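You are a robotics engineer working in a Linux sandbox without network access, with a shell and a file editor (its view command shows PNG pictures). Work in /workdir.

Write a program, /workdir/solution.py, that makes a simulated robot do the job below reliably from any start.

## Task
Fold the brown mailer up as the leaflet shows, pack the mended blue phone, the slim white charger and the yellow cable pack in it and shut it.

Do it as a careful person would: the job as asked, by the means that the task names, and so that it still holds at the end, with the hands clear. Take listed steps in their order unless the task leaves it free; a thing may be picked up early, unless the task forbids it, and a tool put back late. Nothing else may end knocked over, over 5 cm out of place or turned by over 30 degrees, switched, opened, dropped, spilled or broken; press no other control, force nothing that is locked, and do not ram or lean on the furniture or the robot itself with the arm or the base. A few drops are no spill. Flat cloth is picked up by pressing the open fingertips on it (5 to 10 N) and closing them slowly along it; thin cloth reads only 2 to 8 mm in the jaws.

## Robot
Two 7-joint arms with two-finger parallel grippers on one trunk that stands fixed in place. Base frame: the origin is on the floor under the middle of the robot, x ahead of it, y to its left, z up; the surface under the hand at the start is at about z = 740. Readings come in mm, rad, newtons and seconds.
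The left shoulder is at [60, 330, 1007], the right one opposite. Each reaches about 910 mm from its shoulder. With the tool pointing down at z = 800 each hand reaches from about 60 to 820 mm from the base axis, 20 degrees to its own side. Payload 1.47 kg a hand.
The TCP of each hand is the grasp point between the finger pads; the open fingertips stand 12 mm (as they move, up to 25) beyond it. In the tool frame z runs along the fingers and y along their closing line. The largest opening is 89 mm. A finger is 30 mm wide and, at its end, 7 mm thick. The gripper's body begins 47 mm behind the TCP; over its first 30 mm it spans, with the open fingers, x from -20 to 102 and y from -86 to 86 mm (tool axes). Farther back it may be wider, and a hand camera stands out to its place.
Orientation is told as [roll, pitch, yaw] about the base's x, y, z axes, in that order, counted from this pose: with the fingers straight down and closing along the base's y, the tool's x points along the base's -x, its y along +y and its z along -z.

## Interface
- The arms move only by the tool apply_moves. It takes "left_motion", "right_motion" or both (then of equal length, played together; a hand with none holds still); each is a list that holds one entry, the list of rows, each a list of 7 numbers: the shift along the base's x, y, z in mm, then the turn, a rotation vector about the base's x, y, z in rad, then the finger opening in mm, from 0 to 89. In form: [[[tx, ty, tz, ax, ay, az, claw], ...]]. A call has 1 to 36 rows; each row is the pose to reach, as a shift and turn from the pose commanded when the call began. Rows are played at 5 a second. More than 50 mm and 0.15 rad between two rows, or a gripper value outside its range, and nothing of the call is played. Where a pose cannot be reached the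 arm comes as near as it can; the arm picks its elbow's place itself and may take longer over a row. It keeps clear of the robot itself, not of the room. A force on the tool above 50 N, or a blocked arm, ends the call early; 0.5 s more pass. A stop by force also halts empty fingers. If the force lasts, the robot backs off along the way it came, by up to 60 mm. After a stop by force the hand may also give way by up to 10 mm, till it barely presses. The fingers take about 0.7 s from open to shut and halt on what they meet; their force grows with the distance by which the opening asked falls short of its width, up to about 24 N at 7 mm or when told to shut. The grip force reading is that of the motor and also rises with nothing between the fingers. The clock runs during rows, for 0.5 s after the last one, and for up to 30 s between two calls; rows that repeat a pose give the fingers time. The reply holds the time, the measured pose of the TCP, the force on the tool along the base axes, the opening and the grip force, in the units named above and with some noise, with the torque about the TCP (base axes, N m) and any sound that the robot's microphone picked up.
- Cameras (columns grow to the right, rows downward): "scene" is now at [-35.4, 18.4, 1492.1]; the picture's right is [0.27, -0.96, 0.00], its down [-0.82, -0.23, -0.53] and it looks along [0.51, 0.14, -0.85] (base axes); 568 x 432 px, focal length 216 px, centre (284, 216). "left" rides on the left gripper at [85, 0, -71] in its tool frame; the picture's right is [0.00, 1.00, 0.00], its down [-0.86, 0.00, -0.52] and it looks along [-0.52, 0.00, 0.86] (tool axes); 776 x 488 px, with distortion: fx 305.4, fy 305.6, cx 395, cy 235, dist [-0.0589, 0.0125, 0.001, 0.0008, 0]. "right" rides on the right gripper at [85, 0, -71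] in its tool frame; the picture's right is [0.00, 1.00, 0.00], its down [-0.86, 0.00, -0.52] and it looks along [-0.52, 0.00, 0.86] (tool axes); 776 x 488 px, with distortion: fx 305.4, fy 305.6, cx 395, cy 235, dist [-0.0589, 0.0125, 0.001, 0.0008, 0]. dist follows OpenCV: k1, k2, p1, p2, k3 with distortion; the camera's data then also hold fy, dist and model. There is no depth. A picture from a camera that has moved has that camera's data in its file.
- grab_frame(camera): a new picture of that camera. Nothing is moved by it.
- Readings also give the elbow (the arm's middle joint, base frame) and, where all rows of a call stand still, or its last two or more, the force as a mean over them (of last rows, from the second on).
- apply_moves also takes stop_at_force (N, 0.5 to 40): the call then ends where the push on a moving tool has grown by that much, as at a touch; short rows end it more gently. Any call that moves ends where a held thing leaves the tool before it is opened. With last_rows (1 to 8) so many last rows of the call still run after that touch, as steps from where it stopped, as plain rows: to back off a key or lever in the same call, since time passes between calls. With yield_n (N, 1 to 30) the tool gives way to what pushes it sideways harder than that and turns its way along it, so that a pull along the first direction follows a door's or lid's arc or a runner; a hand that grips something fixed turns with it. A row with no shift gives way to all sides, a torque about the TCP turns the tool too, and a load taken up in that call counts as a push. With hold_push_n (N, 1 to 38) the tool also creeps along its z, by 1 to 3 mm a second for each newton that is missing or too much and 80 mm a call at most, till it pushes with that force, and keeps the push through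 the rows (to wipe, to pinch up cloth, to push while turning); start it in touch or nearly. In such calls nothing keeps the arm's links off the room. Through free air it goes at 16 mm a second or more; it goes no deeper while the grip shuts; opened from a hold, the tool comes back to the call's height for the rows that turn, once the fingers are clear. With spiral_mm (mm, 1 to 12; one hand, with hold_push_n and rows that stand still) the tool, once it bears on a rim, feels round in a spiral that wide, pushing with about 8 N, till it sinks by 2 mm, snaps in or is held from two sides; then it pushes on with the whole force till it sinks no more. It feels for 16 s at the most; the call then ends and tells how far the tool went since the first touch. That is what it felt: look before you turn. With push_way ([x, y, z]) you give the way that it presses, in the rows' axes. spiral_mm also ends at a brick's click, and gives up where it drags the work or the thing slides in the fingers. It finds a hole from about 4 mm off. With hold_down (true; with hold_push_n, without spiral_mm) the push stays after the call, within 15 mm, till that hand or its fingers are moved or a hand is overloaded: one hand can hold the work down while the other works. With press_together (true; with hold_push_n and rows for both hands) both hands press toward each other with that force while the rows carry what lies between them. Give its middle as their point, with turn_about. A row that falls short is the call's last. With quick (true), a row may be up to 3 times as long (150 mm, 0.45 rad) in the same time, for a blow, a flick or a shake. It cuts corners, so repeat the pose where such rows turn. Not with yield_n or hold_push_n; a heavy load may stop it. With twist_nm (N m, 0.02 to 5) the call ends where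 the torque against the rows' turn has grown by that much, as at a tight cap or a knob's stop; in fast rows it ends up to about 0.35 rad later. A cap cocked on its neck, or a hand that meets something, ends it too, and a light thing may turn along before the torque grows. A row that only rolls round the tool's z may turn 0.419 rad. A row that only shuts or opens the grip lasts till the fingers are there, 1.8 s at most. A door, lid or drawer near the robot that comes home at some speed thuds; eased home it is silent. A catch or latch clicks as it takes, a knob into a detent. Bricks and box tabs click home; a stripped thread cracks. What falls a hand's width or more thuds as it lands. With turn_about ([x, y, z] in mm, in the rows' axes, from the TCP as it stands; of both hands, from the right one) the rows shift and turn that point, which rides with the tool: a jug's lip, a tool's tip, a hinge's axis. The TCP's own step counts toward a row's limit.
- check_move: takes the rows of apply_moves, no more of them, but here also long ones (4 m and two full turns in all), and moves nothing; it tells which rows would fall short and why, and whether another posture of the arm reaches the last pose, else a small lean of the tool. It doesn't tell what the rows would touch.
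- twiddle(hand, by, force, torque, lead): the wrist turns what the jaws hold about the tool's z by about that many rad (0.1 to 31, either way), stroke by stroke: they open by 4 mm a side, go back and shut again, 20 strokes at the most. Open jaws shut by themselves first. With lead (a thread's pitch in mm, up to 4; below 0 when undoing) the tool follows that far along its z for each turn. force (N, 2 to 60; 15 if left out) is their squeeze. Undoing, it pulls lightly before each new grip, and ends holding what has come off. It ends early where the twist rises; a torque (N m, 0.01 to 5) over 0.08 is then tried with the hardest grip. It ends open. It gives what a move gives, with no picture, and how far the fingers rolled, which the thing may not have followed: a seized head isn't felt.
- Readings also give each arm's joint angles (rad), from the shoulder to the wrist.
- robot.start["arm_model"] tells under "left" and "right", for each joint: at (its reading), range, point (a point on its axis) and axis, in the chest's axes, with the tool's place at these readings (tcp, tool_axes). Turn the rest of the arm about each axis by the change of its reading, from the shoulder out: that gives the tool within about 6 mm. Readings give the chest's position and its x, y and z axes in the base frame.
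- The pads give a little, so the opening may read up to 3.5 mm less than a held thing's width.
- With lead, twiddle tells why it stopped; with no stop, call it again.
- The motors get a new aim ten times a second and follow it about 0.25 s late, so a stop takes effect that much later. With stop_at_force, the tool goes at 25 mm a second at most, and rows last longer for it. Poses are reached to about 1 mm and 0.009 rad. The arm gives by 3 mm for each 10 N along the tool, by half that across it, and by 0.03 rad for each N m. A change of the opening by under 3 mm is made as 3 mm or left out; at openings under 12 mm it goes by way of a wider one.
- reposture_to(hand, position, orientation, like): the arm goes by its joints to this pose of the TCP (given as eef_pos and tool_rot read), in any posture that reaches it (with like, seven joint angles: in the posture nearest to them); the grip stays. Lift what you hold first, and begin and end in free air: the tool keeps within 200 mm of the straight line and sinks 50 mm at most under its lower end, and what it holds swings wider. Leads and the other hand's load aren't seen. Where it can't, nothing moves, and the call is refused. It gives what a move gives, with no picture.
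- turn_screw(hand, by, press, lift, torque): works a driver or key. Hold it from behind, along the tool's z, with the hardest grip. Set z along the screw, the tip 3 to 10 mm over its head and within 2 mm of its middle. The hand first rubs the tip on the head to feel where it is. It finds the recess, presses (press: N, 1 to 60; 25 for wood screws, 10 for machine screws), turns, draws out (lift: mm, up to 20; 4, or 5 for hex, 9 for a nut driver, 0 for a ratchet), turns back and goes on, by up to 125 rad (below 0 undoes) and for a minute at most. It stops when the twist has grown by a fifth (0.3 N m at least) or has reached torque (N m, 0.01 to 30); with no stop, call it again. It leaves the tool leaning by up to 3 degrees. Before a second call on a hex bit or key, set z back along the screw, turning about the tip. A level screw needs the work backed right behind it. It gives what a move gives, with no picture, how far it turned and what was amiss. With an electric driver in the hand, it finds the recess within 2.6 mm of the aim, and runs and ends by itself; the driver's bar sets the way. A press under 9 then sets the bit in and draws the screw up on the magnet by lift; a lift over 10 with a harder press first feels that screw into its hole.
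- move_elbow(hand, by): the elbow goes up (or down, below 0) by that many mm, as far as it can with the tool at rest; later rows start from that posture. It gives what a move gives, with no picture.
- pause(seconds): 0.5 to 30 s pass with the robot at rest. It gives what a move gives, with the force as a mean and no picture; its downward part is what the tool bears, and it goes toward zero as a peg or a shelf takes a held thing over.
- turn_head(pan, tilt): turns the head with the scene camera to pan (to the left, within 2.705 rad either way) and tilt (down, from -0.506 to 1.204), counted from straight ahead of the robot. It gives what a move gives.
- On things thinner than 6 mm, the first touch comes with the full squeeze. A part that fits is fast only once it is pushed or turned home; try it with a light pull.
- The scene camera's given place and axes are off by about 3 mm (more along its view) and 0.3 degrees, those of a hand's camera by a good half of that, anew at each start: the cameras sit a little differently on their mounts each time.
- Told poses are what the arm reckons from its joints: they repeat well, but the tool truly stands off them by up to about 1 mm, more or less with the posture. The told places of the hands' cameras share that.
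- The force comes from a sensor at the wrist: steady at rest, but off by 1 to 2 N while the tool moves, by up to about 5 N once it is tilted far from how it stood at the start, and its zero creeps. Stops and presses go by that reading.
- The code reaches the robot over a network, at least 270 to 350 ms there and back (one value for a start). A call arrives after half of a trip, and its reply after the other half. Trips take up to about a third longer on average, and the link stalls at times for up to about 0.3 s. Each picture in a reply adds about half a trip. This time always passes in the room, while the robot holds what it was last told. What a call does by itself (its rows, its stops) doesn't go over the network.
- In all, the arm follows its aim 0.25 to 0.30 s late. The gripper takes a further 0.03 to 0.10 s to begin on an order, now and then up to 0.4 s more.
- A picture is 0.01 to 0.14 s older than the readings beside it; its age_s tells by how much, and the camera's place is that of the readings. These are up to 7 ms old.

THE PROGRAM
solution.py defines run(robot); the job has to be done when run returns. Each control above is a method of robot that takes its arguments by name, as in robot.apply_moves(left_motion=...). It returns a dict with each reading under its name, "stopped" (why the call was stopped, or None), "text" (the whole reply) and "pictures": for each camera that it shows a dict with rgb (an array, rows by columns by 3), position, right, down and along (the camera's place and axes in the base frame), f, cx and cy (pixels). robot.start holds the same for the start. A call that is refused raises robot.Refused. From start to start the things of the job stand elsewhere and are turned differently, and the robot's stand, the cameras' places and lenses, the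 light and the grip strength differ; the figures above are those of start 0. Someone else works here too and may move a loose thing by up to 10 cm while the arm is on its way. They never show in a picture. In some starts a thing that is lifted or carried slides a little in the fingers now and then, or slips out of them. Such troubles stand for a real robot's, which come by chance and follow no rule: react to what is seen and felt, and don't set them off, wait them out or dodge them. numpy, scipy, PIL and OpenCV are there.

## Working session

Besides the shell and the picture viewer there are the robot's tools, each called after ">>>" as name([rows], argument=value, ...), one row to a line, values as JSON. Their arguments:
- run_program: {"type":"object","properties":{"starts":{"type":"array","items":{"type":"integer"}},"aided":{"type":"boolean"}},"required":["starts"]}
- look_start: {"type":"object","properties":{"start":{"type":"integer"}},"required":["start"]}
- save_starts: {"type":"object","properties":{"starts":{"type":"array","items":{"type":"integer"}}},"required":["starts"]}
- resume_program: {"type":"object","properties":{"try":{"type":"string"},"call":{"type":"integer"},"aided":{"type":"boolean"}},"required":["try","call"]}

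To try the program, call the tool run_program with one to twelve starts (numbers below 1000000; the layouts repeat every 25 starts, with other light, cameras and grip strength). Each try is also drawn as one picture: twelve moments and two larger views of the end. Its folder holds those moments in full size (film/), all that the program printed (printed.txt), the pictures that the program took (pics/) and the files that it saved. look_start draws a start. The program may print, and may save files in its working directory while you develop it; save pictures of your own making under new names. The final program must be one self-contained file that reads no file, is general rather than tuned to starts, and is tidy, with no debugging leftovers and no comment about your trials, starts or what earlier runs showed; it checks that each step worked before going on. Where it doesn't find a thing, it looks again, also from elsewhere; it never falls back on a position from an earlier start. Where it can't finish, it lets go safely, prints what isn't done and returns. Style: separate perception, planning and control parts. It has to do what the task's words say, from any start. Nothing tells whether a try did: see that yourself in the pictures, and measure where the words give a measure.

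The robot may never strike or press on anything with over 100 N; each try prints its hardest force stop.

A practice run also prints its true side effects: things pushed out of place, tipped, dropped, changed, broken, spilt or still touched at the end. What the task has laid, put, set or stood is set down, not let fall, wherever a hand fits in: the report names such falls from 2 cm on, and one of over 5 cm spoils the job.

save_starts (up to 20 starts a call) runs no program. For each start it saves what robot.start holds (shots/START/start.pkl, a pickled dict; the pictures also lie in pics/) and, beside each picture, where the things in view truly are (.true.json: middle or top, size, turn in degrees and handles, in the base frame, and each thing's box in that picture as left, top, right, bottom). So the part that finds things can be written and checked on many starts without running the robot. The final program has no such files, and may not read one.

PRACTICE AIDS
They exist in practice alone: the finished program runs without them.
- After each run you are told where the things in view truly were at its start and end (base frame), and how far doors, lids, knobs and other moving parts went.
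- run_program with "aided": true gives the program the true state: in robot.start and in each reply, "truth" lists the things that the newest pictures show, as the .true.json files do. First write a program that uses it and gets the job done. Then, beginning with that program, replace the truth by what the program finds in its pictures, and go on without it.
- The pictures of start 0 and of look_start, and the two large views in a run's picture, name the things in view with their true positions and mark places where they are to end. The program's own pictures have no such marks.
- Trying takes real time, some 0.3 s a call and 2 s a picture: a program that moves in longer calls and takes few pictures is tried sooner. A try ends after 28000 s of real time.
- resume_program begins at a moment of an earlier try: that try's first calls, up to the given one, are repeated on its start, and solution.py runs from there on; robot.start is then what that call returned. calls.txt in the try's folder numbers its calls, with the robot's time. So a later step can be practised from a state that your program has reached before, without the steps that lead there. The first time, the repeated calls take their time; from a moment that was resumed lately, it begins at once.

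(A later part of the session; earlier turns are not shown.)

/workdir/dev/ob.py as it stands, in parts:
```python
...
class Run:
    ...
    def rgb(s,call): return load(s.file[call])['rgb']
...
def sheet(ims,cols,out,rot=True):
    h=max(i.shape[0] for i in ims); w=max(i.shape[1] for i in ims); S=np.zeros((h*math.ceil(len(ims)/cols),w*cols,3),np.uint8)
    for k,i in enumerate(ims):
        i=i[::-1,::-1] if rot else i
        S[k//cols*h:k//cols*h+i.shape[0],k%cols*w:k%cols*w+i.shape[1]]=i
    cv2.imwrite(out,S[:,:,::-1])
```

```bash
cd /workdir && cat src/3_planning.py
```

```text
# ======================================================================== planning

class Aim(NamedTuple):
    """A pose of the TCP with an opening. None keeps a value; `step` is the longest row on the way there."""
    p: np.ndarray = None
    R: np.ndarray = None
    gap: float = None
    step: float = None

    def by(self, step):
        return self._replace(step=step)

    def moved(self, shift):
        return self._replace(p=self.p + shift)


STILL = Aim()
WRIST = 247.0       # from the TCP to the wrist's centre
STRETCHED = 0.45    # the elbow's joint (rad) where the arm is all but straight
GRIP_HEIGHT = 5.0   # of the fingertips over the underside of a carried item
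PLAY = 8.0          # between an item and each open finger
FINGER_ROOM = 22.0  # needed beside an item


def apart(a, b):
    """How far two poses are apart, as felt at the wrist (mm)."""
    return length(a.p - b.p) + WRIST * length(rotvec(a.R @ b.R.T))


def paced(aims, step):
    return [aim if aim.step else aim.by(step) for aim in aims]


def finger_length(gap):
    """How far the fingertips stand beyond the TCP."""
    return float(np.interp(gap, [0, 10, 20, 30, 45, 60, 75, 89], [24.3, 24.8, 25, 24.8, 23.5, 21, 17.2, 12]))


class Arm:
    """Kinematics and give of one arm."""

    def __init__(self, start, side):
        model = start['arm_model'][HANDS[side]]
        axes, chest = np.array(start['chest axes'], float), vec(*start['chest position'])
        self.side, self.zero, self.limits = side, np.array(model['at']), np.array(model['range'])
        self.points = np.array(model['point']) @ axes + chest
        self.axes = np.array([unit(axis) for axis in np.array(model['axis']) @ axes])
        self.tcp = np.array(model['tcp']) @ axes + chest
        self.R = Rotation.from_matrix((np.array(model['tool_axes']) @ axes).T).as_matrix()
        self.shoulder = self.points[0]

    def forward(self, joints):
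        """The tool's pose and the Jacobian."""
        R, shift, points, axes = np.eye(3), np.zeros(3), [], []
        for point, axis, angle in zip(self.points, self.axes, joints - self.zero):
            points.append(R @ point + shift)
            axes.append(R @ axis)
            joint = rotation(axis * angle)
            R, shift = R @ joint, shift + R @ (point - joint @ point)
        p = R @ self.tcp + shift
        return p, R @ self.R, np.vstack([np.cross(axes, p - np.array(points)).T, np.array(axes).T])

    def solve(self, aim, joints):
        """Joint angles for a pose, from nearby ones and with little swivel of the elbow, and what is missing (mm)."""
        scale, freedom = vec(300, 300, 300, 1, 1, 1), vec(1, 1, 0.1, 1, 1, 1, 1)
        for _ in range(60):
            p, R, jacobian = self.forward(joints)
            error, jacobian = np.append(aim.p - p, rotvec(aim.R @ R.T)) / scale, jacobian / scale[:, None]
            if abs(error).max() < 1e-3:
                break
            change = (jacobian * freedom).T @ np.linalg.solve(jacobian * freedom @ jacobian.T + 1e-3 * np.eye(6), error)
            joints = joints + change * min(1, 0.4 / abs(change).max())
            joints[:6] = np.clip(joints[:6], self.limits[:6, 0] + 0.05, self.limits[:6, 1] - 0.05)
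            joints[3] = max(joints[3], STRETCHED)
        return joints, 300 * length(error)

    def eased(self, aim, joints):
        """The pose, rolled about the tool as far as needed to keep the last joint off its ends, and its joints."""
        joints = self.solve(aim, joints)[0]
        R = self.forward(joints)[1]
        joints[6] = np.clip(joints[6], -2.7, 2.7)
        return aim._replace(R=self.forward(joints)[1] @ R.T @ aim.R), joints

    def seed(self, aim, swivel, bend):
        """Rough elbow-up joint angles for a pose, with this swivel of the elbow and bend of the wrist."""
        wrist = aim.p - WRIST * aim.R[:, 2] - self.shoulder
        base = swivel - self.side * math.atan2(wrist[1], wrist[0])
        return max((vec(base, 0.3, -swivel, 1.7, 0, bend, roll) for roll in np.arange(-3, 3.1, 0.5)),
                   key=lambda joints: np.sum(self.forward(joints)[1] * aim.R))

    def posture(self, start, work):
        """Joint angles for a pose, from which the poses of some work are reached far from any limit."""
        poses = [start]
        for aim in work:
            if len(poses) == 1 or aim.p is not None and apart(aim, poses[-1]) > 50:
                poses.append(aim)
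        path = [Aim(a.p + k * (b.p - a.p), rotation(k * rotvec(b.R @ a.R.T)) @ a.R)
                for a, b in zip(poses, poses[1:]) for k in (0.5, 1)][1:]
        options = []
        for swivel, bend in itertools.product((0, 0.35, -0.35, 0.7, -0.7, 1.05, -1.05) if work else (0,), (1.3, -0.5)):
            first, missing = self.solve(start, self.seed(start, swivel, bend))
            track, cost = [first], missing + abs(first[4]) * (0.5 if first[5] > 0 else 3)
            for aim in path:
                joints, missing = self.solve(aim, track[-1])
                track.append(joints)
                cost += min(missing, 10) / len(path)
            track = np.array(track)
            worked = track[min(1, len(path)):]
            track[:, 6] -= 2 * math.pi * round(worked[:, 6].mean() / (2 * math.pi))
            cost += 2 * abs(track[:, 2]).mean() + 2 * max(0.3 - abs(track[:, 5]).min(), 0)
            cost += 8 * np.maximum(abs(worked[:, ::2]).max(axis=0) - 2.75, 0).sum() if work else 0
            options.append((cost, list(track[0])))
        return np.array(min(options)[1])

    def preloaded(self, joints, aim, force, point):
        """The pose to command, for the tool to stand at `aim` while `force` acts on it at `point`."""
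        jacobian, z = self.forward(joints)[2], aim.R[:, 2]
        load = np.append(force, np.cross(point - aim.p, force))
        give = jacobian @ (vec(0.7, 0.9, 1.15, 1.1, 1.0, 1.35, 2) * 1e-6 * (load @ jacobian))
        give += np.append(0.18 * force + 0.11 * z * (z @ force), 0.027e-3 * load[3:])
        return aim._replace(p=aim.p - give[:3], R=rotation(-give[3:]) @ aim.R)


class Hold(NamedTuple):
    """Where and how shut fingers pin the mailer down, in its own axes."""
    side: int
    attitude: tuple
    via: tuple
    spot: tuple
    force: float
    by_joints: bool = False     # the wrist would flip on a straight way there


HOLD_UNDER_LID = Hold(RIGHT, (-25, -15, -42), ((-35, -120, 110),), (-35, -55, CARD), 30, True)
HOLD_FAR_SIDE = Hold(RIGHT, (180, 0, -15), ((0, -200, 80),), (0, -200, CARD), 30)
HOLD_MIDDLE = Hold(RIGHT, (0, 0, -30), ((5, -60, 130), (12, 0, 60)), (12, 0, CARD), 30)
HOLD_NEAR_SIDE = Hold(RIGHT, (0, 0, -30), ((12, -150, 80),), (12, -135, CARD), 35)
HOLD_FLOOR = {side: Hold(side, (-90 * side, 0, 10 * side), ((-2, 60 * side, 110),), (-2, 42 * side, CARD), 30)
              for side in HANDS}
HOLD_RIM = {side: Hold(side, (-90 * side, 0, 20 * side), ((-35, 132 * side, 120),), (-30, 112 * side, 60), 25)
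            for side in HANDS}


class Stroke(NamedTuple):
    """Shifts from the present pose, made while pushing with a force along a way."""
    shifts: list
    way: np.ndarray
    force: float


class EdgeRun(NamedTuple):
    """A finger's run with the free edge of a panel: the fingertip's pose at the edge, and the strokes from there."""
    start: Aim
    outward: np.ndarray
    strokes: list


def outer_face(crease, outward, angle, radius):
    """A point on the outer face of a panel that is folded up from the table."""
    return (crease + outward * (radius * cosd(angle) + CARD / 2 * sind(angle))
            + W * (radius * sind(angle) + CARD / 2 * (1 - cosd(angle))))


def lid_point(angle, radius, inward, v=0.0):
    """A point `radius` along the lid and `inward` off it, with the lid folded down by `angle` from upright."""
    return vec(62.5 - radius * sind(angle) - inward * cosd(angle), v,
               66.5 + radius * cosd(angle) - inward * sind(angle))


class Plan:
    """Poses and paths for a mailer at a given place."""

    def __init__(self, frame):
        self.frame = frame

    # ---- single poses

    def attitude(self, yaw, lean_u=0.0, lean_v=0.0):
        """The tool turned by `yaw` from the mailer's axes, with its top leaning toward +u and +v."""
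        return self.frame.R @ rotation(np.radians([-lean_v, lean_u, 0])) @ turn(W, yaw) @ DOWN

    def tip(self, point, R, gap=0.0, x=0.0, y=0.0):
        """The place (x, y) of the fingertips' plane at a point."""
        return Aim(self.frame.to_base(point) - R @ vec(x, y, finger_length(gap)), R, gap)

    def corner(self, point, normal, R):
        """The corner of the shut fingertips that first meets a face with this normal, at a point."""
        x, y, _ = np.sign(self.frame.R @ normal @ R)
        return self.tip(point, R, 0, -15 * x, -7 * y)

    def resting(self, point, R):
        """The shut fingertips over a point, with their lowest corner at its height."""
        return self.tip(vec(*point) + W * (15 * abs(R[2, 0]) + 7 * abs(R[2, 1])), R)

    def behind(self, crease, outward, angle, span, radius, R, gap=0.0, pad=None):
        """A finger that leans on a raised panel from outside: its back, or the place `pad` across its pad."""
        local = self.frame.R.T @ R
        finger = np.sign(local[:, 1] @ outward)
        if pad is None:
            profile = [(-finger * 7, 0), (-finger * 7.01, -8.4), (-finger * 13, -8.5), (-finger * 13, -40)]
        else:
            profile = [(finger * gap / 2, 0), (finger * gap / 2, -38)]
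        points = np.array([local @ vec(0, y, z) for y, z in profile])
        ahead, above = (points - points[0]) @ outward, (points - points[0]) @ W
        height, top = (outer_face(crease, outward, angle, r) - crease for r in (radius, span))
        needs = [(height[2] + up - CARD / 2) / math.tan(math.radians(angle)) + CARD / 2 / sind(angle) - out
                 for out, up in zip(ahead, above) if height[2] + up <= top[2]]
        if angle < 100:
            needs.append(top @ outward - np.interp(top[2] - height[2], np.maximum.accumulate(above), ahead))
        return self.tip(crease + outward * max(needs) + W * height[2], R, gap, pad or 0, profile[0][0])

    def lookout(self, arm, yaw, u=-30.0, v=180.0, lean=0.0):
        """High beside the mailer, clear of it and of the other hand, with the camera on it."""
        tip = self.frame.to_base((u, arm.side * v, 260))
        tip[0] = max(tip[0], 330)
        aim = overhead(arm, tip, self.frame.yaw + yaw)
        return aim._replace(R=turn(self.frame.R[:, 0], -arm.side * lean) @ aim.R)

    def hold(self, hold):
        """The way to a hold, and the pose in which the fingers should touch."""
        R = self.attitude(*hold.attitude)
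        touch = self.resting(hold.spot, R)
        return [self.tip(point, R) for point in hold.via] + [touch.moved(W * 25)], touch

    def edge_run(self, edge, way, force, stops, pace, R, gap, finger):
        strokes = [Stroke([np.zeros(3)] * 8, self.frame.R @ unit(way(stops[0])), force(stops[0]))]
        for a, b in zip(stops, stops[1:]):
            angles = np.linspace(a, b, max(3, int(length(edge(b) - edge(a)) / pace)) + 1)[1:]
            strokes.append(Stroke([self.frame.R @ (edge(angle) - edge(a)) for angle in angles],
                                  self.frame.R @ unit(way((a + b) / 2)), force(a)))
        return EdgeRun(self.tip(edge(stops[0]), R, gap, *finger), -unit(strokes[0].way * (1, 1, 0)), strokes)

    def drag(self, grip, goal):
        """The way of a hand that takes the mailer along to another place."""
        start, way = self.frame, []
        count = math.ceil(max(length(goal.origin - start.origin) / 10, abs(goal.yaw - start.yaw) / 2.5, 1))
        for k in np.arange(1, count + 1) / count:
            frame = Frame(*(start.origin + k * (goal.origin - start.origin))[:2],
                          start.yaw + k * (goal.yaw - start.yaw))
            way.append(Aim(frame.to_base(start.to_local(grip.p)), frame.R @ start.R.T @ grip.R))
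        return way

    # ---- back wall: the left hand lifts it by the front edge of the left wing

    def back_wall_runs(self, angle):
        """Two runs: up from the table, and from the angle to which it falls back."""
        def edge(a):
            return outer_face(vec(FLOOR_U, 103, 0), U, a, 173.5 - min(a, 22) * 0.06)
        return (self.edge_run(edge, lambda a: vec(-cosd(a), -0.33, -sind(a)), lambda a: 7 - min(a, 25) * 0.06,
                              (0, 12, 24, 35, 46), 3.5, self.attitude(289, 3.8, 1.3), 80, (-15, 40)),
                self.edge_run(edge, lambda a: vec(-cosd(a * 0.8), -0.2, -sind(a * 0.8)), lambda a: 5 - a * 0.04,
                              np.linspace(angle, 47, 4), 4, self.attitude(272, 7), 80, (-15, 40)))

    def back_wall_over(self):
        R = self.attitude(272, 7)

        def pad(angle):
            return self.behind(vec(FLOOR_U, 103, 0), U, angle, 173, 158, R, 80, -15)
        return (paced(map(pad, range(56, 121, 8)), 10) + paced(map(pad, range(110, 44, -8)), 25)
                + [self.tip((150, 170, 200), R, 80)])

    def back_wall_crease(self, angle):
        """The way that bends the back wall far over, and the way back."""
        def back(v, angle, span, radius):
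            R = self.attitude(270, np.interp(angle, (50, 90), (-5, 10)))
            return self.behind(vec(FLOOR_U, v, 0), U, angle, span, radius, R)
        first = back(120, angle - 7, 171, 150)
        down = [back(120, 126, 171, 150), back(70, 126, 240, 115), back(20, 125, 240, 75), back(-30, 125, 240, 52)]
        there = [first.moved(self.frame.R @ vec(0, 25, 40)), first.by(20)]
        there += paced([back(120, a, 171, 150) for a in np.arange(angle, 126, 8)] + down, 13)
        there += [back(-30, a, 240, 52).by(2.5) for a in (131, 137)]
        away = [back(-30, a, 240, 52).by(4) for a in (138, 126)] + down[-2::-1]
        away += [back(120, a, 171, 150) for a in range(117, 68, -8)] + [self.tip((120, 185, 170), first.R)]
        return there, paced(away, 25)

    def flap_grip(self, angle):
        """The way to take the upright lid by its top, and the grip."""
        R, u = self.attitude(270, 3), FLOOR_U + 215 * cosd(angle) - 3
        way = [self.tip((u, 170, 265), R, 80), self.tip((u, 0, 265), R, 80), self.tip((u, 0, 225), R, 80).by(20)]
        return way, self.tip((u, 0, 215), R)

    # ---- front wall

    def front_wall_runs(self, angle):
        R = self.attitude(270, -6)

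        def edge(a):
            return outer_face(vec(-FLOOR_U, 65, 0), -U, a, WALL)
        return (self.edge_run(edge, lambda a: vec(cosd(a), 0, -sind(a)), lambda a: 9,
                              (0, 15, 30, 45), 2.5, R, 60, (0, -30)),
                self.edge_run(edge, lambda a: vec(cosd(a * 0.8), 0, -sind(a * 0.8)), lambda a: 7,
                              np.linspace(angle, 54, 3), 2.5, R, 60, (0, -30)))

    def front_wall_over(self):
        R = self.attitude(270, -6)

        def pad(angle):
            return self.behind(vec(-FLOOR_U, 65, 0), -U, angle, WALL, 52, R, 60, 0)
        return (paced(map(pad, range(62, 111, 8)), 5) + paced(map(pad, range(100, 39, -15)), 15)
                + [self.tip((-115, 65, 85), R, 60).by(15)])

    def front_wall_crease(self, angle):
        R = self.attitude(270, -5)

        def back(a):
            return self.behind(vec(-FLOOR_U, -40, 0), -U, a, WALL, 52, R)
        there = [self.tip((-135, 80, 110), R), self.tip((-135, -40, 75), R), back(angle - 17).by(20)]
        there += paced(map(back, np.linspace(angle - 5, 131, 8)), 6) + [back(137).by(2.5)]
        away = paced(map(back, range(140, 69, -10)), 10) + [self.tip((-100, -40, 110), R).by(15)]
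        return there, away + [self.tip((-100, 130, 110), R)]

    # ---- ears

    def ear(self, side, end):
        """The way that bends an ear (end -1 in front, +1 at the back) far in, and the way back."""
        R = self.attitude(0, 0, 50 * side)

        def tip(u, v, w=25):
            return self.tip((end * u, side * v, w), R, 0, 0, -side * 7)
        there = [tip(118, 190, 45), tip(118, 140)]
        there += [tip(u, v).by(7) for u, v in ((78, 146), (60, 142), (44, 134), (28, 115), (16, 101), (16, 84), (26, 68))]
        away = [tip(u, v).by(12) for u, v in ((24, 70), (16, 84), (16, 125))]
        return [tip(16, 215, 90)] + there + [tip(31, 63).by(3)], away + [tip(16, 185, 45)]

    def walls_upright(self, side):
        """The way that pushes the front and the back wall upright."""
        R = self.attitude(0, 0, 50 * side)
        spots = ((-115, 170, 70, 45), (-115, 88, 52, 45), (-95, 88, 52, 45), (-75, 88, 52, 5), (-100, 88, 52, 8),
                 (-100, 175, 150, 45), (135, 175, 150, 45), (135, 118, 130, 45), (105, 118, 130, 45),
                 (66, 118, 130, 6), (105, 118, 130, 8), (115, 180, 150, 45), (0, 200, 170, 45))
        return [self.tip((u, side * v, w), R).by(step) for u, v, w, step in spots]

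    # ---- side walls

    def pad(self, side, v, w, gap, lean, outer=False):
        """The jaws across a side wall, with their middle or the tip of the outer pad at (v, w)."""
        return self.tip((0, side * v, w), self.attitude(0, 0, lean * side), gap, 0, outer * side * gap / 2)

    def side_runs(self, side, angle):
        R, outward = self.attitude(0, 0, 4 * side), side * V

        def edge(a):
            return outer_face(171.5 * outward, outward, a, 66)
        return (self.edge_run(edge, lambda a: -outward * cosd(a) - W * sind(a), lambda a: 7 - a * 0.04,
                              (0, 18, 36, 54), 2.5, R, 50, (0, side * 25)),
                self.edge_run(edge, lambda a: -outward * cosd(a * 0.8) - W * sind(a * 0.8), lambda a: 4,
                              np.linspace(angle, 56, 3), 3, R, 50, (0, side * 25)))

    def side_grip(self, side):
        """From the lifted edge to a grip on the inner wall."""
        way = [self.pad(side, *spot, outer=True) for spot in ((203, 43, 50, 18), (194, 37, 40, 33), (189, 33.5, 24, 36))]
        return paced(way, 5) + [self.pad(side, 187.6, 34.4, 0, 36).by(4), STILL, STILL]

    def side_raised(self, side, angle, depth):
        """The grip, `depth` along the inner wall, with the outer wall raised to an angle."""
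        inner = max(54, angle + 4)
        parts = ((WALL, angle), (RIM_WIDTH, (angle + inner) / 2), (depth, inner))
        return self.pad(side, FLOOR_V + sum(r * cosd(a) for r, a in parts),
                        CARD / 2 + sum(r * sind(a) for r, a in parts), 0, 90 - inner)

    def side_top(self, side):
        """The way that lays the inner wall over the rim, the poses that press it there, and the way back."""
        there = [self.pad(side, 230, 130, 0, 30), self.pad(side, 200, 60, 0, 30)]
        there += [self.pad(side, 109 + 80 * cosd(a), 1.5 + 80 * sind(a), 0, 30).by(8) for a in (42, 55, 68, 80, 90)]
        there += [self.pad(side, 98, 81, 0, 12).by(3), self.pad(side, 97, 76, 0, 0).by(3)]
        presses = [(self.pad(side, 97, 72, 0, 0), 12), (self.pad(side, 96, 68, 0, 0), 24)]
        away = [self.pad(side, v, w, 0, lean).by(step) for v, w, lean, step in
                ((97, 78, 0, 4), (100, 95, 10, 15), (115, 130, 30, 15), (210, 130, 35, 15))]
        return there, presses, away

    def side_roll(self, side):
        """The outer pad pushes the outer wall up, while the inner pad rolls the inner wall down into the box."""
        def wall(angle, radius, gap, lean):
            _, v, w = outer_face(FLOOR_V * V, V, angle, radius)
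            return self.pad(side, v, w, gap, lean, outer=True)
        roll = ((45, 56, 45, 48), (55, 56, 45, 43), (66, 56, 45, 37), (78, 56, 45, 30), (88, 56, 45, 22),
                (89, 55, 45, 5), (90, 40, 42, 0), (90, 25, 36, 0), (90, 13, 33, 0), (90, 17, 26, 0),
                (90, 21, 20, 0), (90, 25, 13, 0))
        way = [self.pad(side, 210, 90, 45, 45, outer=True).by(15), wall(35, 56, 45, 50).by(15)]
        return way + [wall(*spot).by(5) for spot in roll] + [self.astride(side, 29, 0)] + [STILL] * 3

    def astride(self, side, w, gap):
        """The jaws astride a finished side wall."""
        return self.pad(side, 99.8, w, gap, 0)

    # ---- packing

    def to_box(self, item, grip):
        """The way from an item's place to beside the mailer. The tool rolls the way that its last joint allows."""
        yaw = self.frame.yaw + item.yaw
        beside = self.tip((-50, -280, 105), self.attitude(item.yaw), item.width)._replace(gap=None)
        return [beside._replace(R=turn(W, (grip + yaw) / 2) @ DOWN), beside]

    def into_box(self, item):
        """The way from beside the mailer to over the item's place, and the pose that sets it down there."""
        (u, v, w), R = item.place, self.attitude(item.yaw)
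        spots = ((-34, -180, 92, 45), (-34, v, 92, 30), (u - 2, v, 76, 15), (u, v, w, None))
        *way, down = [self.tip((a, b, c + GRIP_HEIGHT), R, item.width)._replace(gap=None, step=step)
                      for a, b, c, step in spots]
        return way, down

    # ---- lid

    def wing(self, side):
        """The way that bends a wing far in, and the way back. The lid gives a little under the push."""
        R = self.attitude(0, 0, 55 * side)

        def on(angle, lid):
            point = lid_point(lid, 58, 43 * sind(angle) - CARD / 2 * cosd(angle),
                              side * (LID_V + 43 * cosd(angle) + CARD / 2 * sind(angle)))
            return self.corner(point, vec(1 if angle <= 90 else -1, side, 0), R)

        def free(inward, v):
            return self.corner(lid_point(0, 58, inward, side * v), vec(1, side, 0), R)
        there = [free(-30, 168), free(-25, 135), on(0, 0).by(8)]
        there += paced([on(20, 6), on(40, 9), on(60, 7), on(80, 3), free(55, 95),
                        on(110, -3), on(130, -8), on(145, -11), on(155, -12)], 5)
        return there, paced([on(140, -6), on(120, 0), on(95, 0), free(60, 130)], 10) + [free(60, 190).by(30)]

    def flap_pinch(self, lid, angle, gap=0.0, back=0.0):
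        """The jaws on the tuck flap, from the upper left."""
        R = self.frame.R @ turn(V, -lid - angle) @ turn(U, -45) @ turn(W, 270) @ DOWN
        aim = self.tip(lid_point(lid, LID + 36 * cosd(angle), 36 * sind(angle), 35), R, 3)
        return aim.moved(-R[:, 2] * back)._replace(gap=gap)

    def lid_shut(self, start):
        """Open jaws astride lid and flap: the way until the flap is behind the front wall, and the rest of it."""
        def jaws(lid, radius, lean, gap):
            middle = lid_point(lid, radius, -CARD / 2) - vec(cosd(lean), 0, sind(lean)) * gap / 2
            return self.tip(middle, self.attitude(270, -lean), gap)

        def on_both(lid, flap, along, radius):
            front = lid_point(lid, LID + along * cosd(flap) + CARD / 2 * sind(flap),
                              along * sind(flap) - CARD / 2 * cosd(flap))
            span = lid_point(lid, radius, -CARD / 2) - front
            return jaws(lid, radius, math.degrees(math.atan2(span[2], span[0])), length(span))
        first = jaws(start - 6, 97 + start / 10, -20, 86)
        way = [first.moved(W * 80), first.by(15)]
        way += [jaws(lid, 95, -20, 86).by(6) for lid in np.linspace(min(start + 5, 53), 53, 6)]
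        way += [jaws(53, 92, -20, 66), STILL]
        way += [on_both(*spot).by(3) for spot in ((53, 52, 44, 90), (53, 70, 44, 85), (53, 88, 44, 80),
                                                  (53, 104, 43, 75), (54, 118, 42, 72), (59, 118, 41, 72),
                                                  (64, 114, 39, 72), (69, 109, 35, 72))]
        last = jaws(86, 74, 8, 72)
        return (way + [jaws(70, 72, 8, 72).by(3), STILL],
                [jaws(78, 74, 8, 72).by(3), last.by(3), last.moved(W * 45).by(15)])

    def over_lid(self, w):
        return self.tip((-42, 0, w), self.attitude(270))


def overhead(arm, tip, yaw, gap=0.0):
    """The fingertips at a point, the tool pointing down or, if that is too far, leaning toward its shoulder."""
    away = (tip - arm.shoulder) * (1, 1, 0)
    lean = math.asin(np.clip((length(away) - 590) / 250, 0, 0.6))
    R = rotation(np.cross(unit(away), W) * lean) @ turn(W, yaw) @ DOWN
    return Aim(tip - R[:, 2] * finger_length(gap), R, gap)


def around_item(item, place, height):
    """Open jaws across an item, with the tips of the shut ones at a height over the table."""
    R = turn(W, grip_yaw(place)) @ DOWN
    p = place.to_base((0, 0, height + finger_length(item.width))) + R[:, 0] * item.off_middle
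    return Aim(p, R, item.width + 2 * PLAY)


def on_item(place):
    """Shut fingertips on the middle of an item."""
    return Aim(place.to_base((0, 0, TRAY + ITEM_TOP + finger_length(0))), turn(W, grip_yaw(place)) @ DOWN, 0.0)


def grip_yaw(place):
    """Of the two ways to grip an item, the one with the camera away from the mailer and from the right shoulder."""
    return 140 + wrap(place.yaw - 140, 180)
```

```bash
cd /workdir && cat src/4_control.py dev/dbg.py dev/ob.py; cat mk
```

```text
# ======================================================================== control

class Hands:
    """Moves the two hands, and keeps track of the poses commanded."""

    def __init__(self, robot):
        self.robot, self.reply, self.clicked = robot, robot.start, False
        self.arms = {side: Arm(robot.start, side) for side in HANDS}
        self.aims = {side: self.pose(side)._replace(gap=min(89.0, self.gap(side))) for side in HANDS}

    # ---- readings

    def reading(self, side, name):
        return np.array(self.reply[f'{HANDS[side]}_{name}'], float)

    def pose(self, side):
        R = Rotation.from_euler('xyz', self.reading(side, 'tool_rot')).as_matrix() @ DOWN
        return Aim(self.reading(side, 'eef_pos'), R)

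    def force(self, side):
        return self.reading(side, 'contact_force')

    def gap(self, side):
        return float(self.reading(side, 'finger_gap'))

    def picture(self, camera):
        return self.robot.grab_frame(camera=camera)['pictures'][camera]

    def wait(self, seconds):
        self.reply = self.robot.pause(seconds=seconds)

    def preloaded(self, side, aim, force, point=None):
        point = aim.p + 22 * aim.R[:, 2] if point is None else point
        return self.arms[side].preloaded(self.reading(side, 'joint angles'), aim, force, point)

    # ---- rows

    def rows(self, side, way):
        last, rows = self.aims[side], []
        for aim in way:
            p, R, gap = (old if new is None else new for new, old in zip(aim[:3], last))
            spin = rotvec(R @ last.R.T)
            count = max(1, math.ceil(max(length(p - last.p) / (aim.step or 45), length(spin) / 0.14)))
            rows += [Aim(last.p + k * (p - last.p), rotation(k * spin) @ last.R, last.gap + k * (gap - last.gap))
                     for k in np.arange(1, count + 1) / count]
            last = rows[-1]
        return rows

    def move(self, side, way, carrying=False, **options):
        """Go through the aims. Gives True if a touch that was asked for ended the move."""
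        rows = self.rows(side, way)
        while rows:
            start, part = self.aims[side], rows[:36]
            part = part[:1] + list(itertools.takewhile(lambda row: length(rotvec(row.R @ start.R.T)) < 2.9, part[1:]))
            motion = [[*map(float, row.p - start.p), *map(float, rotvec(row.R @ start.R.T)),
                       float(np.clip(row.gap, 0, 89))] for row in part]
            self.reply = self.robot.apply_moves(**{f'{HANDS[side]}_motion': [motion]}, **options)
            text, stopped = self.reply['text'], self.reply['stopped'] or ''
            self.clicked |= 'click' in text
            self.aims[side] = self.commanded(side, [start] + part, stopped, options)
            if 'as was asked' in stopped:
                return True
            if 'held thing left' in stopped and not carrying:
                rows = self.rows(side, rows[int(stopped.split()[3]):])
            elif stopped or 'out of reach' in text:
                self.aims[side] = self.pose(side)._replace(gap=self.aims[side].gap)
                raise Trouble(f'the {HANDS[side]} hand did not get there: {stopped or "out of reach"}')
            else:
                rows = rows[len(part):]
        return False

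    def commanded(self, side, rows, stopped, options):
        """The pose that stands commanded after a call with these rows."""
        now = self.pose(side)
        if "row's line" in stopped:
            nearest = []
            for a, b in zip(rows, rows[1:]):
                line = b.p - a.p
                k = np.clip((now.p - a.p) @ line / max(line @ line, 1e-9), -20 if a is rows[0] else 0, 1)
                nearest.append(Aim(a.p + k * line, rotation(max(k, 0) * rotvec(b.R @ a.R.T)) @ a.R, b.gap))
            return min(nearest, key=lambda aim: length(aim.p - now.p))
        last = rows[-1]
        if stopped:
            return now._replace(gap=last.gap)
        if 'hold_push_n' in options:
            return last._replace(p=self.preloaded(side, last._replace(p=now.p), self.force(side)).p)
        drift = now.p - last.p
        if length(self.force(side)) < 2.5 and length(drift) > 1:
            return last.moved(drift - 0.5 * unit(drift))
        return last

    def shift(self, side, shift, step=45):
        self.move(side, [self.aims[side].moved(shift).by(step)])

    def set_gap(self, side, gap):
        self.move(side, [Aim(gap=gap), STILL, STILL])

    def go_freely(self, side, p):
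        """Go to a place in free air, rolling the tool if its last joint would run out."""
        aim = Aim(p, self.aims[side].R)
        self.move(side, [self.arms[side].eased(aim, self.reading(side, 'joint angles'))[0]])

    def reposture(self, side, aim, work=()):
        """Go to a pose in free air by the joints, into a posture that suits the poses of the work ahead."""
        aim, joints = self.arms[side].eased(aim, self.arms[side].posture(aim, work))
        orientation = Rotation.from_matrix(aim.R @ DOWN.T).as_euler('xyz')
        try:
            self.reply = self.robot.reposture_to(
                hand=HANDS[side], position=list(map(float, aim.p)), orientation=list(map(float, orientation)),
                like=list(map(float, joints)))
        except self.robot.Refused:
            if self.move(side, [Aim(aim.p, aim.R)], stop_at_force=8):
                raise Trouble(f'something is in the way of the {HANDS[side]} hand') from None
        arrived = length(self.pose(side).p - aim.p) < 3
        self.aims[side] = (Aim(aim.p, aim.R) if arrived else self.pose(side))._replace(gap=self.aims[side].gap)

    # ---- moves in touch

    def touch(self, side, aim, below, force=3.0):
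        """Feel down for a surface that should be met at `aim`. Gives how much higher it was met."""
        way = [aim.moved(W * 3).by(4), aim.moved(-W * below).by(0.8)]
        if not self.move(side, way, stop_at_force=force):
            raise Trouble(f'the {HANDS[side]} hand felt nothing under it')
        return self.pose(side).p[2] - aim.p[2]

    def push(self, side, force, way, rows, **options):
        self.move(side, [STILL] * rows, hold_push_n=force, push_way=list(map(float, way)), **options)

    def pin(self, side, aim, force):
        """Press down at a pose and keep pressing."""
        if self.touch(side, aim, 6) > 7:
            raise Trouble(f'something is in the way of the {HANDS[side]} hand')
        self.move(side, [self.preloaded(side, self.aims[side], W * force).by(3)])
        self.push(side, force, -W, 3, hold_down=True)

    def unpin(self, side):
        p = self.pose(side).p
        self.move(side, [Aim(p, step=4), Aim(p + W * 12, step=6)])

    def follow(self, side, strokes):
        """Carry an edge along by friction, pushing on it all the way."""
        for stroke in strokes:
            start = self.aims[side]
            self.move(side, [start.moved(shift) for shift in stroke.shifts],
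                      hold_push_n=float(stroke.force), push_way=list(map(float, stroke.way)))
            if (self.aims[side].p - start.p - stroke.shifts[-1]) @ stroke.way > (24 if stroke is strokes[0] else 16):
                raise Trouble('the edge slipped off the finger')

    def pry(self, side, run):
        """Lift an edge that lies on the table, and let it fall back."""
        beside = run.start.moved(run.outward * 10)
        self.move(side, [beside.moved(W * 60), beside.moved(W * 15)])
        if self.touch(side, beside, 5) > 5:
            raise Trouble('something lies beside the edge')
        self.shift(side, -W * 2.5)
        near = run.start.moved(run.outward * 3 + W * (self.pose(side).p[2] - run.start.p[2]))
        loaded = self.preloaded(side, near, run.outward * run.strokes[0].force + W * 1.5)
        self.move(side, [near.moved(W * min(loaded.p[2] - near.p[2], -0.5)).by(2)])
        self.follow(side, run.strokes)
        self.shift(side, run.outward * 25 + W * 8, 8)

    def lift(self, side, run):
        """Lift an edge that stands off the table."""
        low = run.start.moved(-W * 10.5)
        self.move(side, [low.moved(run.outward * 12 + W * 40), low.moved(run.outward * 12).by(20),
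                         low.moved(run.outward * 2).by(4)])
        self.follow(side, run.strokes)


# ---------------- dev layer
import sys, json, pickle, traceback, time
np.set_printoptions(suppress=True, precision=1, linewidth=250)
LOG = open('log.txt', 'w')
def log(*a): print(*a, file=LOG, flush=True)
SHORT = {'front wall':'fw','back wall':'bw','left front ear':'lfe','right front ear':'rfe','left back ear':'lbe','right back ear':'rbe','left wall':'low','left rim':'lwt','left inner wall':'liw','right wall':'row','right rim':'rwt','right inner wall':'riw','lid':'lid','left wing':'llw','right wing':'rlw','flap':'tf'}
class D: job=None; ang={}; pose=None; things={}; calls=0; obs=[]; piv={}; pics=[]; last={}
PIV={'fw':(-61.5,0),'bw':(61.5,0),'low':(0,103.2),'row':(0,-103.2)}
def absorb(r):
    D.calls+=1; piv={}
    for t in r.get('truth',[]):
        n=t['name']; D.things[n]=t
        if 'now' in t and n.startswith('brown'):
            k='lid' if n=='brown mailer lid' else ''.join(w[0] for w in n.split()[2:]); D.ang[k]=t['now']
            if k in PIV: piv[k]=t['pivot'][:2]
        if n=='brown mailer': D.pose=vec(*t['centre'][:2],wrap(t['yaw']+90)); piv['c']=t['centre'][:2]
    if len(piv)>=4:
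        A=np.array([PIV.get(k,(0,0)) for k in piv],float); B=np.array(list(piv.values()),float); a,b=A-A.mean(0),B-B.mean(0)
        y=math.degrees(math.atan2((a[:,0]*b[:,1]-a[:,1]*b[:,0]).sum(),(a*b).sum())); D.pose=vec(*(B.mean(0)-turn(W,y)[:2,:2]@A.mean(0)),y)
class Proxy:
    def __init__(s,r): s.r=r; s.start=r.start; s.Refused=r.Refused; absorb(r.start); D.calls=0
    def __getattr__(s,n):
        def call(**kw):
            try: r=getattr(s.r,n)(**kw)
            except s.Refused as e: log('REFUSED',n,str(e)[:200]); raise
            absorb(r)
            if n=='grab_frame': D.pics.append(D.calls); return r
            j=D.job; h=kw.get('hand') or ('left' if 'left_motion' in kw else 'right' if 'right_motion' in kw else None)
            if h is None or not j.box: return r
            f=sys._getframe(1); names=[]
            while f and len(names)<3:
                if f.f_code.co_name not in ('move','<lambda>','attempt','run','shift','_attempt','_observe'): names.append(f.f_code.co_name)
                if f.f_code.co_name=='attempt': break
                f=f.f_back
            R=Rotation.from_euler('xyz',r[h+'_tool_rot']).as_matrix()@DOWN; F=j.frame
            ch=' '.join('%s=%.0f'%(k,v) for k,v in D.ang.items() if abs(v-D.last.get(k,0))>1.5); D.last.update({k:v for k,v in D.ang.items() if abs(v-D.last.get(k,0))>1.5})
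            if D.pose is not None and np.abs(D.pose-D.last.get('@',0)).max()>1.2: ch+=' @%.0f,%.0f,%.1f'%tuple(D.pose); D.last['@']=D.pose
            ex=[l[-130:] for l in r['text'].split('\n') if not (l.startswith(('t:','left_','right_','chest','head','taken')) or 'joints allow' in l or 'as was asked' in l)]
            q=np.array(r[h+'_joint angles'])
            log('#%d %ds'%(D.calls,r['t']),'<'.join(names),h[0],'%.0f,%.0f,%.0f'%tuple(F.to_local(vec(*r[h+'_eef_pos'])+R[:,2]*finger_length(r[h+'_finger_gap']))),'F %.0f,%.0f,%.0f'%tuple(F.R.T@vec(*r[h+'_contact_force'])),'g%.0f'%r[h+'_finger_gap'],ch,*ex,('q'+str(q)) if n=='reposture_to' or abs(q[::2]).max()>2.9 else '')
            return r
        return call
def true_state():
    s={n:D.ang.get(k,0.0) for n,k in SHORT.items()}; s.update(zip(POSE,map(float,D.pose))); return s
_measure=measure
def measure(views,state,shapes,free):
    box,share=_measure(views,state,shapes,free)
    rec=dict(pics=D.pics[-len(views):] if len(views)==1 else D.pics[-3:-1],state=state,shapes=shapes,free=free,box=box,share=share,mounts={n:c.mount for n,c in D.job.cameras.items()},grey={n:c.grey for n,c in D.job.cameras.items()})
    if D.pose is None: log('OBS',D.pics[-1],'%.1f,%.1f,%.1f'%tuple(box[n] for n in POSE),'share %.2f'%share,*['%s=%.0f'%(SHORT[n],box[n]) for n in free])
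    else:
        t=true_state(); rec['true']=t; e=vec(*(box[n]-t[n] for n in POSE)); e[:2]=turn(W,-t['yaw'])[:2,:2]@e[:2]
        names=set(free)|{n for s in shapes for n in s if n.endswith('wall') and 'inner' not in n}
        bad=abs(e[:2]).max()>3.5 or abs(e[2])>1.5 or share<=0.5 or any(abs(box[n]-t[n])>12 for n in names)
        log('OBS','BAD' if bad else '',D.pics[-1],'err',e,'share %.2f'%share,*['%s=%.0f(%.0f)'%(SHORT[n],box[n],t[n]) for n in names])
        if bad and RESCUE: box,share={**box,**t},1.0
    D.obs.append(rec); pickle.dump(D.obs,open('obs.pkl','wb'))
    return box,share
_find=find_item
TN={'charger':'slim white charger','cable pack':'yellow cable pack','phone':'mended blue phone'}
def find_item(views,item,near,reach,height=TRAY):
    p=_find(views,item,near,reach,height); t=D.things.get(TN[item.name])
    if t:
        T=Frame(*t['centre'][:2],t['yaw']+(90 if t['size'][0]<t['size'][1] else 0)); bad=p is None or length(p.origin-T.origin)>7 or abs(wrap(p.yaw-T.yaw,180))>8
        log('ITEM','BAD' if bad else '',D.pics[-1],item.name,None if p is None else (p.origin-T.origin)[:2],None if p is None else '%.0f'%wrap(p.yaw-T.yaw,180),'true',t['centre'],t.get('tilt'))
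        if bad and RESCUE and length(T.origin[:2]-near[:2])<reach*1.4: p=T
    else: log('ITEM',D.pics[-1],item.name,p and (p.origin[:2],p.yaw))
    return p
_room=room_beside
def room_beside(*a):
    r=_room(*a); log('ROOM',D.pics[-1],a[1].name,r); return r
_att=Job.attempt
def _attempt(self,name,action):
    if name==STOP_AT: raise SystemExit
    def logged():
        log('== %s (call %d)'%(name,D.calls))
        pickle.dump(dict(box=self.box,items={i.name:p and (p.x,p.y,p.yaw) for i,p in self.items.items()},holding=self.holding and tuple(self.holding),bench=self.bench and (self.bench.x,self.bench.y,self.bench.yaw),cams={n:(c.mount,c.grey) for n,c in self.cameras.items()},aims={s:tuple(a) for s,a in self.hands.aims.items()},name=name,model={k:v for k,v in self.robot.start.items() if k in('arm_model','chest axes','chest position')}),open('state_%d.pkl'%D.calls,'wb'))
        try: action()
        except Trouble as e: log('TROUBLE',name,e); raise
        if name=='find the mailer':
            log('CAL',[c.mount.round(2).tolist() for c in list(self.cameras.values())[1:]],'err',None if D.pose is None else vec(*(self.box[n] for n in POSE))-D.pose,D.pics)
    return _att(self,name,logged)
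Job.attempt=_attempt
def run(robot):
    p=Proxy(robot); saved=None
    if RESUME:
        import glob
        for f in RESUME:
            s=pickle.load(open(f,'rb'))
            if all(length(s['aims'][k][0]-vec(*robot.start[h+'_eef_pos']))<(25 if s['holding'] and s['holding'][0]==k else 3) for k,h in HANDS.items()): saved=s; D.calls=int(f.split('_')[-1][:-4])
        p.start={**robot.start,**saved['model']}
    D.job=j=Job(p)
    if saved:
        j.box=saved['box']; j.items={i:saved['items'][i.name] and Frame(*saved['items'][i.name]) for i in ITEMS}; j.holding=saved['holding'] and Hold(*saved['holding']); j.bench=Frame(*saved['bench'])
        for n,(m,g) in saved['cams'].items(): j.cameras[n].mount,j.cameras[n].grey=m,g
        j.hands.aims={s:Aim(*a) for s,a in saved['aims'].items()}
        steps=list(j.steps()); k=[n for n,_ in steps].index(saved['name']); j.steps=lambda:steps[k:]
    try: j.run()
    except SystemExit: pass
    except Exception: log(traceback.format_exc()); print(traceback.format_exc()[-600:])
    log('END',j.hands.reply['t'],' '.join('%s=%.0f'%kv for kv in D.ang.items()))
import glob,pickle,json,re,sys,os
exec(''.join(open(f).read() for f in sorted(glob.glob('/workdir/src/*.py'))))
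np.set_printoptions(suppress=True, precision=1, linewidth=250)
SHORT = {'front wall':'fw','back wall':'bw','left front ear':'lfe','right front ear':'rfe','left back ear':'lbe','right back ear':'rbe','left wall':'low','left rim':'lwt','left inner wall':'liw','right wall':'row','right rim':'rwt','right inner wall':'riw','lid':'lid','left wing':'llw','right wing':'rlw','flap':'tf'}
def load(p):
    c=json.load(open(p+'.json')); c['rgb']=cv2.imread(p+'.png')[:,:,::-1].copy(); return c
class Run:
    def __init__(s,name):
        s.d=d='/workdir/runs/'+name; s.name=name
        calls=[int(l.split()[0]) for l in open(d+'/calls.txt') if 'grab_frame' in l]
        files=sorted((f[:-4] for f in glob.glob(d+'/pics/*.png') if not os.path.basename(f).startswith('000_')),key=lambda f:int(os.path.basename(f).split('_')[0]))
        s.file=dict(zip(calls[-len(files):],files))
        s.obs=pickle.load(open(d+'/obs.pkl','rb')) if os.path.exists(d+'/obs.pkl') else []
        s.cams={}
        for n in ('scene','left','right'):
            s.cams[n]=c=Camera()
            if s.obs: c.mount,c.grey=s.obs[-1]['mounts'][n].copy(),s.obs[-1]['grey'][n]
    def view(s,call):
        f=s.file[call]; return View(load(f),s.cams[f.split('_')[-1]])
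    def rgb(s,call): return load(s.file[call])['rgb']
    def ob(s,call): return [o for o in s.obs if o['pics'][-1]==call][0]
def draw(rgb,view,state,col=(0,255,0),sc=1):
    for corners,n in folded_panels(state):
        face=corners+n*np.sign((view.position-corners[0])@n)*CARD/2
        ring=np.concatenate([face+(np.roll(face,-1,0)-face)*t for t in (0,.25,.5,.75)],1).reshape(-1,3)
        cv2.polylines(rgb,[np.int32((view.project(ring)*sc+(sc-1)/2)*8)],True,col,1,cv2.LINE_AA,3)
    return rgb
def sheet(ims,cols,out,rot=True):
    h=max(i.shape[0] for i in ims); w=max(i.shape[1] for i in ims); S=np.zeros((h*math.ceil(len(ims)/cols),w*cols,3),np.uint8)
    for k,i in enumerate(ims):
        i=i[::-1,::-1] if rot else i
        S[k//cols*h:k//cols*h+i.shape[0],k%cols*w:k%cols*w+i.shape[1]]=i
    cv2.imwrite(out,S[:,:,::-1])
#!/bin/bash
# mk final | mk [python settings]
cd /workdir
if [ "$1" = final ]; then cat src/*.py > solution.py; else
(cat src/*.py dev/dbg.py; echo "RESCUE=True; STOP_AT=None; RESUME=None"; echo "$1") > solution.py; fi
python3 -m py_compile solution.py; python3 -m pyflakes solution.py 2>/dev/null | head
```

```bash
cd /workdir && cat > /tmp/a.py <<'E'
from ob import *
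ims=[]
for r,cs in (('065_start5',(316,318,334)),('065_start8',(319,321,337)),('065_start10',(317,319,336)),('065_start14',(318,320,322)),('065_start24',(316,318,320))):
    R=Run(r)
    for c in cs:
        c=min(R.file,key=lambda k:abs(k-c))
        im=R.rgb(c); im=cv2.resize(im,None,fx=.7,fy=.7,interpolation=cv2.INTER_AREA); cv2.putText(im,f'{r} {c}',(5,20),0,.6,(255,0,0),2); ims.append(im)
sheet(ims,3,'/tmp/s.png',rot=False)
E
./py /tmp/a.py; grep -n -A45 "== pack the charger" runs/065_start9/log.txt | head -90 | cut -c1-170
```

```text
261:== pack the charger (call 259)
262-#260 705s unpin<release<pack r -1,-43,17 F 0,-0,1 g0  
263-#261 707s release<pack<logged r -2,-60,111 F 0,-0,1 g0  
264-#262 709s go_freely<rise<release r -31,-176,260 F 0,-0,0 g0  
265-#263 710s go_freely<rise<to_lookout l -30,230,260 F -0,-0,0 g30  
266-#264 712s reposture<to_lookout<pack l -30,221,261 F -1,-0,0 g30  q[-0.2  0.2 -0.1  1.6  0.3  1.6  0.8]
267-#265 713s set_gap<to_lookout<pack l -30,226,273 F -1,-0,0 g89  
268-#266 715s locate<pack<logged r -30,-176,260 F 0,-0,0 g0  
269-#267 717s reposture<locate<pack r 122,-369,188 F 0,-0,1 g0  q[ 0.3 -0.2  0.   2.3  0.   1.   1.7]
270-#268 719s locate<pack<logged r 122,-369,200 F 0,-0,1 g89  
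271-ITEM  269 charger [-0.5  1.4] 0 true [440.0, -210.0, 754.0] 0
272-#270 720s close_in<pick<pack r 121,-367,134 F 0,-0,1 g66  
273-ITEM  271 charger [-0.5  1.4] 0 true [440.0, -210.0, 754.0] 0
274-ROOM 271 charger [36.0, 39.0]
275-#272 722s close_in<pick<pack r 122,-367,54 F 1,-0,1 g66  
276-ITEM  273 charger [-4.5  1.4] 6 true [468.0, -222.0, 754.0] 0
277-TROUBLE pack the charger the charger has moved
278-#274 725s withdraw<back_off r 122,-367,113 F 0,-0,0 g66  
279-#275 727s withdraw<back_off r 121,-367,250 F 0,-0,0 g66  
280:== pack the charger (call 275)
281-#276 728s locate<pack<logged r 121,-367,250 F 0,-0,1 g66  
282-#277 729s reposture<locate<pack r 122,-367,193 F 1,-0,1 g66  q[ 0.3 -0.2  0.   2.3  0.   1.   1.7]
283-#278 731s locate<pack<logged r 121,-367,200 F 0,-0,1 g89  
284-ITEM  279 charger [-0.5 -0.6] -1 true [468.0, -222.0, 754.0] 0
285-#280 733s close_in<pick<pack r 152,-368,132 F -0,-0,1 g66  
286-ITEM  281 charger [-0.5  1.4] -1 true [468.0, -222.0, 754.0] 0
287-ROOM 281 charger [6.0, 50.0]
288-#282 735s slide<pick<pack r 152,-367,50 F 0,-0,1 g0  
289-#283 738s touch<slide<pick r 152,-366,23 F 0,-0,1 g0  
290-#284 741s slide<pick<pack r 132,-376,22 F 2,-0,4 g0  
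291-#285 742s slide<pick<pack r 132,-376,61 F 0,-0,1 g0  
292-TROUBLE pack the charger the charger had to be slid clear first
293-#286 744s withdraw<back_off r 132,-376,121 F 0,-0,1 g0  
294-#287 746s withdraw<back_off r 132,-376,246 F 0,-1,0 g0  
295:== pack the charger (call 287)
296-#288 747s locate<pack<logged r 132,-376,246 F 0,-0,1 g0  
297-#289 748s reposture<locate<pack r 152,-366,188 F 0,-1,0 g0  q[ 0.2 -0.1  0.   2.2  0.   1.   1.7]
298-#290 750s locate<pack<logged r 152,-366,200 F 0,-0,0 g89  
299-ITEM  291 charger [-0.5 -0.6] -1 true [468.0, -222.0, 754.0] 0
300-#292 752s close_in<pick<pack r 152,-369,133 F 1,-1,0 g66  
301-ITEM  293 charger [-0.5  1.4] -1 true [468.0, -222.0, 754.0] 0
302-ROOM 293 charger [6.0, 50.0]
303-#294 754s slide<pick<pack r 152,-367,51 F 0,-0,1 g0  
304-#295 757s touch<slide<pick r 153,-366,23 F 0,-0,1 g0  
305-#296 760s slide<pick<pack r 133,-376,22 F 1,-1,6 g0  
306-#297 761s slide<pick<pack r 132,-375,61 F 0,-0,1 g0  
307-TROUBLE pack the charger the charger had to be slid clear first
308-#298 763s withdraw<back_off r 132,-375,121 F 0,-0,1 g0  
309-#299 765s withdraw<back_off r 132,-376,246 F 1,-0,0 g0  
310:== pack the charger (call 299)
311-#300 766s locate<pack<logged r 132,-375,246 F 0,-0,1 g0  
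312-#301 767s reposture<locate<pack r 152,-366,188 F 0,-0,0 g0  q[ 0.2 -0.1  0.   2.2  0.   1.   1.7]
313-#302 769s locate<pack<logged r 152,-366,200 F 0,-0,1 g89  
314-ITEM  303 charger [-0.5 -0.6] -1 true [468.0, -222.0, 754.0] 0
315-#304 771s close_in<pick<pack r 153,-368,133 F 0,-0,1 g66  
316-ITEM  305 charger [-0.5  1.4] -1 true [468.0, -222.0, 754.0] 0
317-ROOM 305 charger [6.0, 50.0]
318-#306 773s slide<pick<pack r 152,-366,50 F 0,-0,1 g0  
319-#307 776s touch<slide<pick r 152,-366,23 F -0,0,1 g0  
320-#308 779s slide<pick<pack r 132,-376,22 F 2,-1,5 g0  
321-#309 780s slide<pick<pack r 132,-376,62 F 0,-0,1 g0  
322-TROUBLE pack the charger the charger had to be slid clear first
323-#310 782s withdraw<back_off r 132,-375,122 F 0,-0,1 g0  
324-#311 784s withdraw<back_off r 132,-376,245 F 0,-0,-0 g0  
325:== pack the charger (call 311)
326-#312 785s locate<pack<logged r 132,-376,246 F 0,-0,1 g0  
327-#313 786s reposture<locate<pack r 152,-366,188 F 0,-0,0 g0  q[ 0.2 -0.1  0.   2.2  0.   1.   1.7]
328-#314 788s locate<pack<logged r 152,-367,200 F 0,-0,1 g89  
329-ITEM  315 charger [-0.5 -0.6] -1 true [468.0, -222.0, 754.0] 0
330-#316 790s close_in<pick<pack r 152,-369,133 F 1,-0,1 g66  
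331-ITEM  317 charger [-0.5  1.4] -1 true [468.0, -222.0, 754.0] 0
332-ROOM 317 charger [6.0, 50.0]
333-#318 792s slide<pick<pack r 152,-367,51 F 0,-0,0 g0  
334-#319 795s touch<slide<pick r 152,-367,23 F 0,-0,1 g0  
335-#320 798s slide<pick<pack r 133,-375,22 F 2,0,6 g0  
336-#321 799s slide<pick<pack r 132,-376,61 F 0,-0,1 g0  
337-TROUBLE pack the charger the charger had to be slid clear first
338-#322 801s withdraw<back_off r 132,-376,121 F 0,0,1 g0  
339-#323 803s withdraw<back_off r 132,-376,246 F 0,0,0 g0  
340-END 803.3 lbe=90 lwt=83 low=90 llw=1 liw=96 bw=89 lid=1 lfe=90 tf=0 fw=89 riw=98 rwt=82 row=90 rbe=90 rfe=90 rlw=1
```

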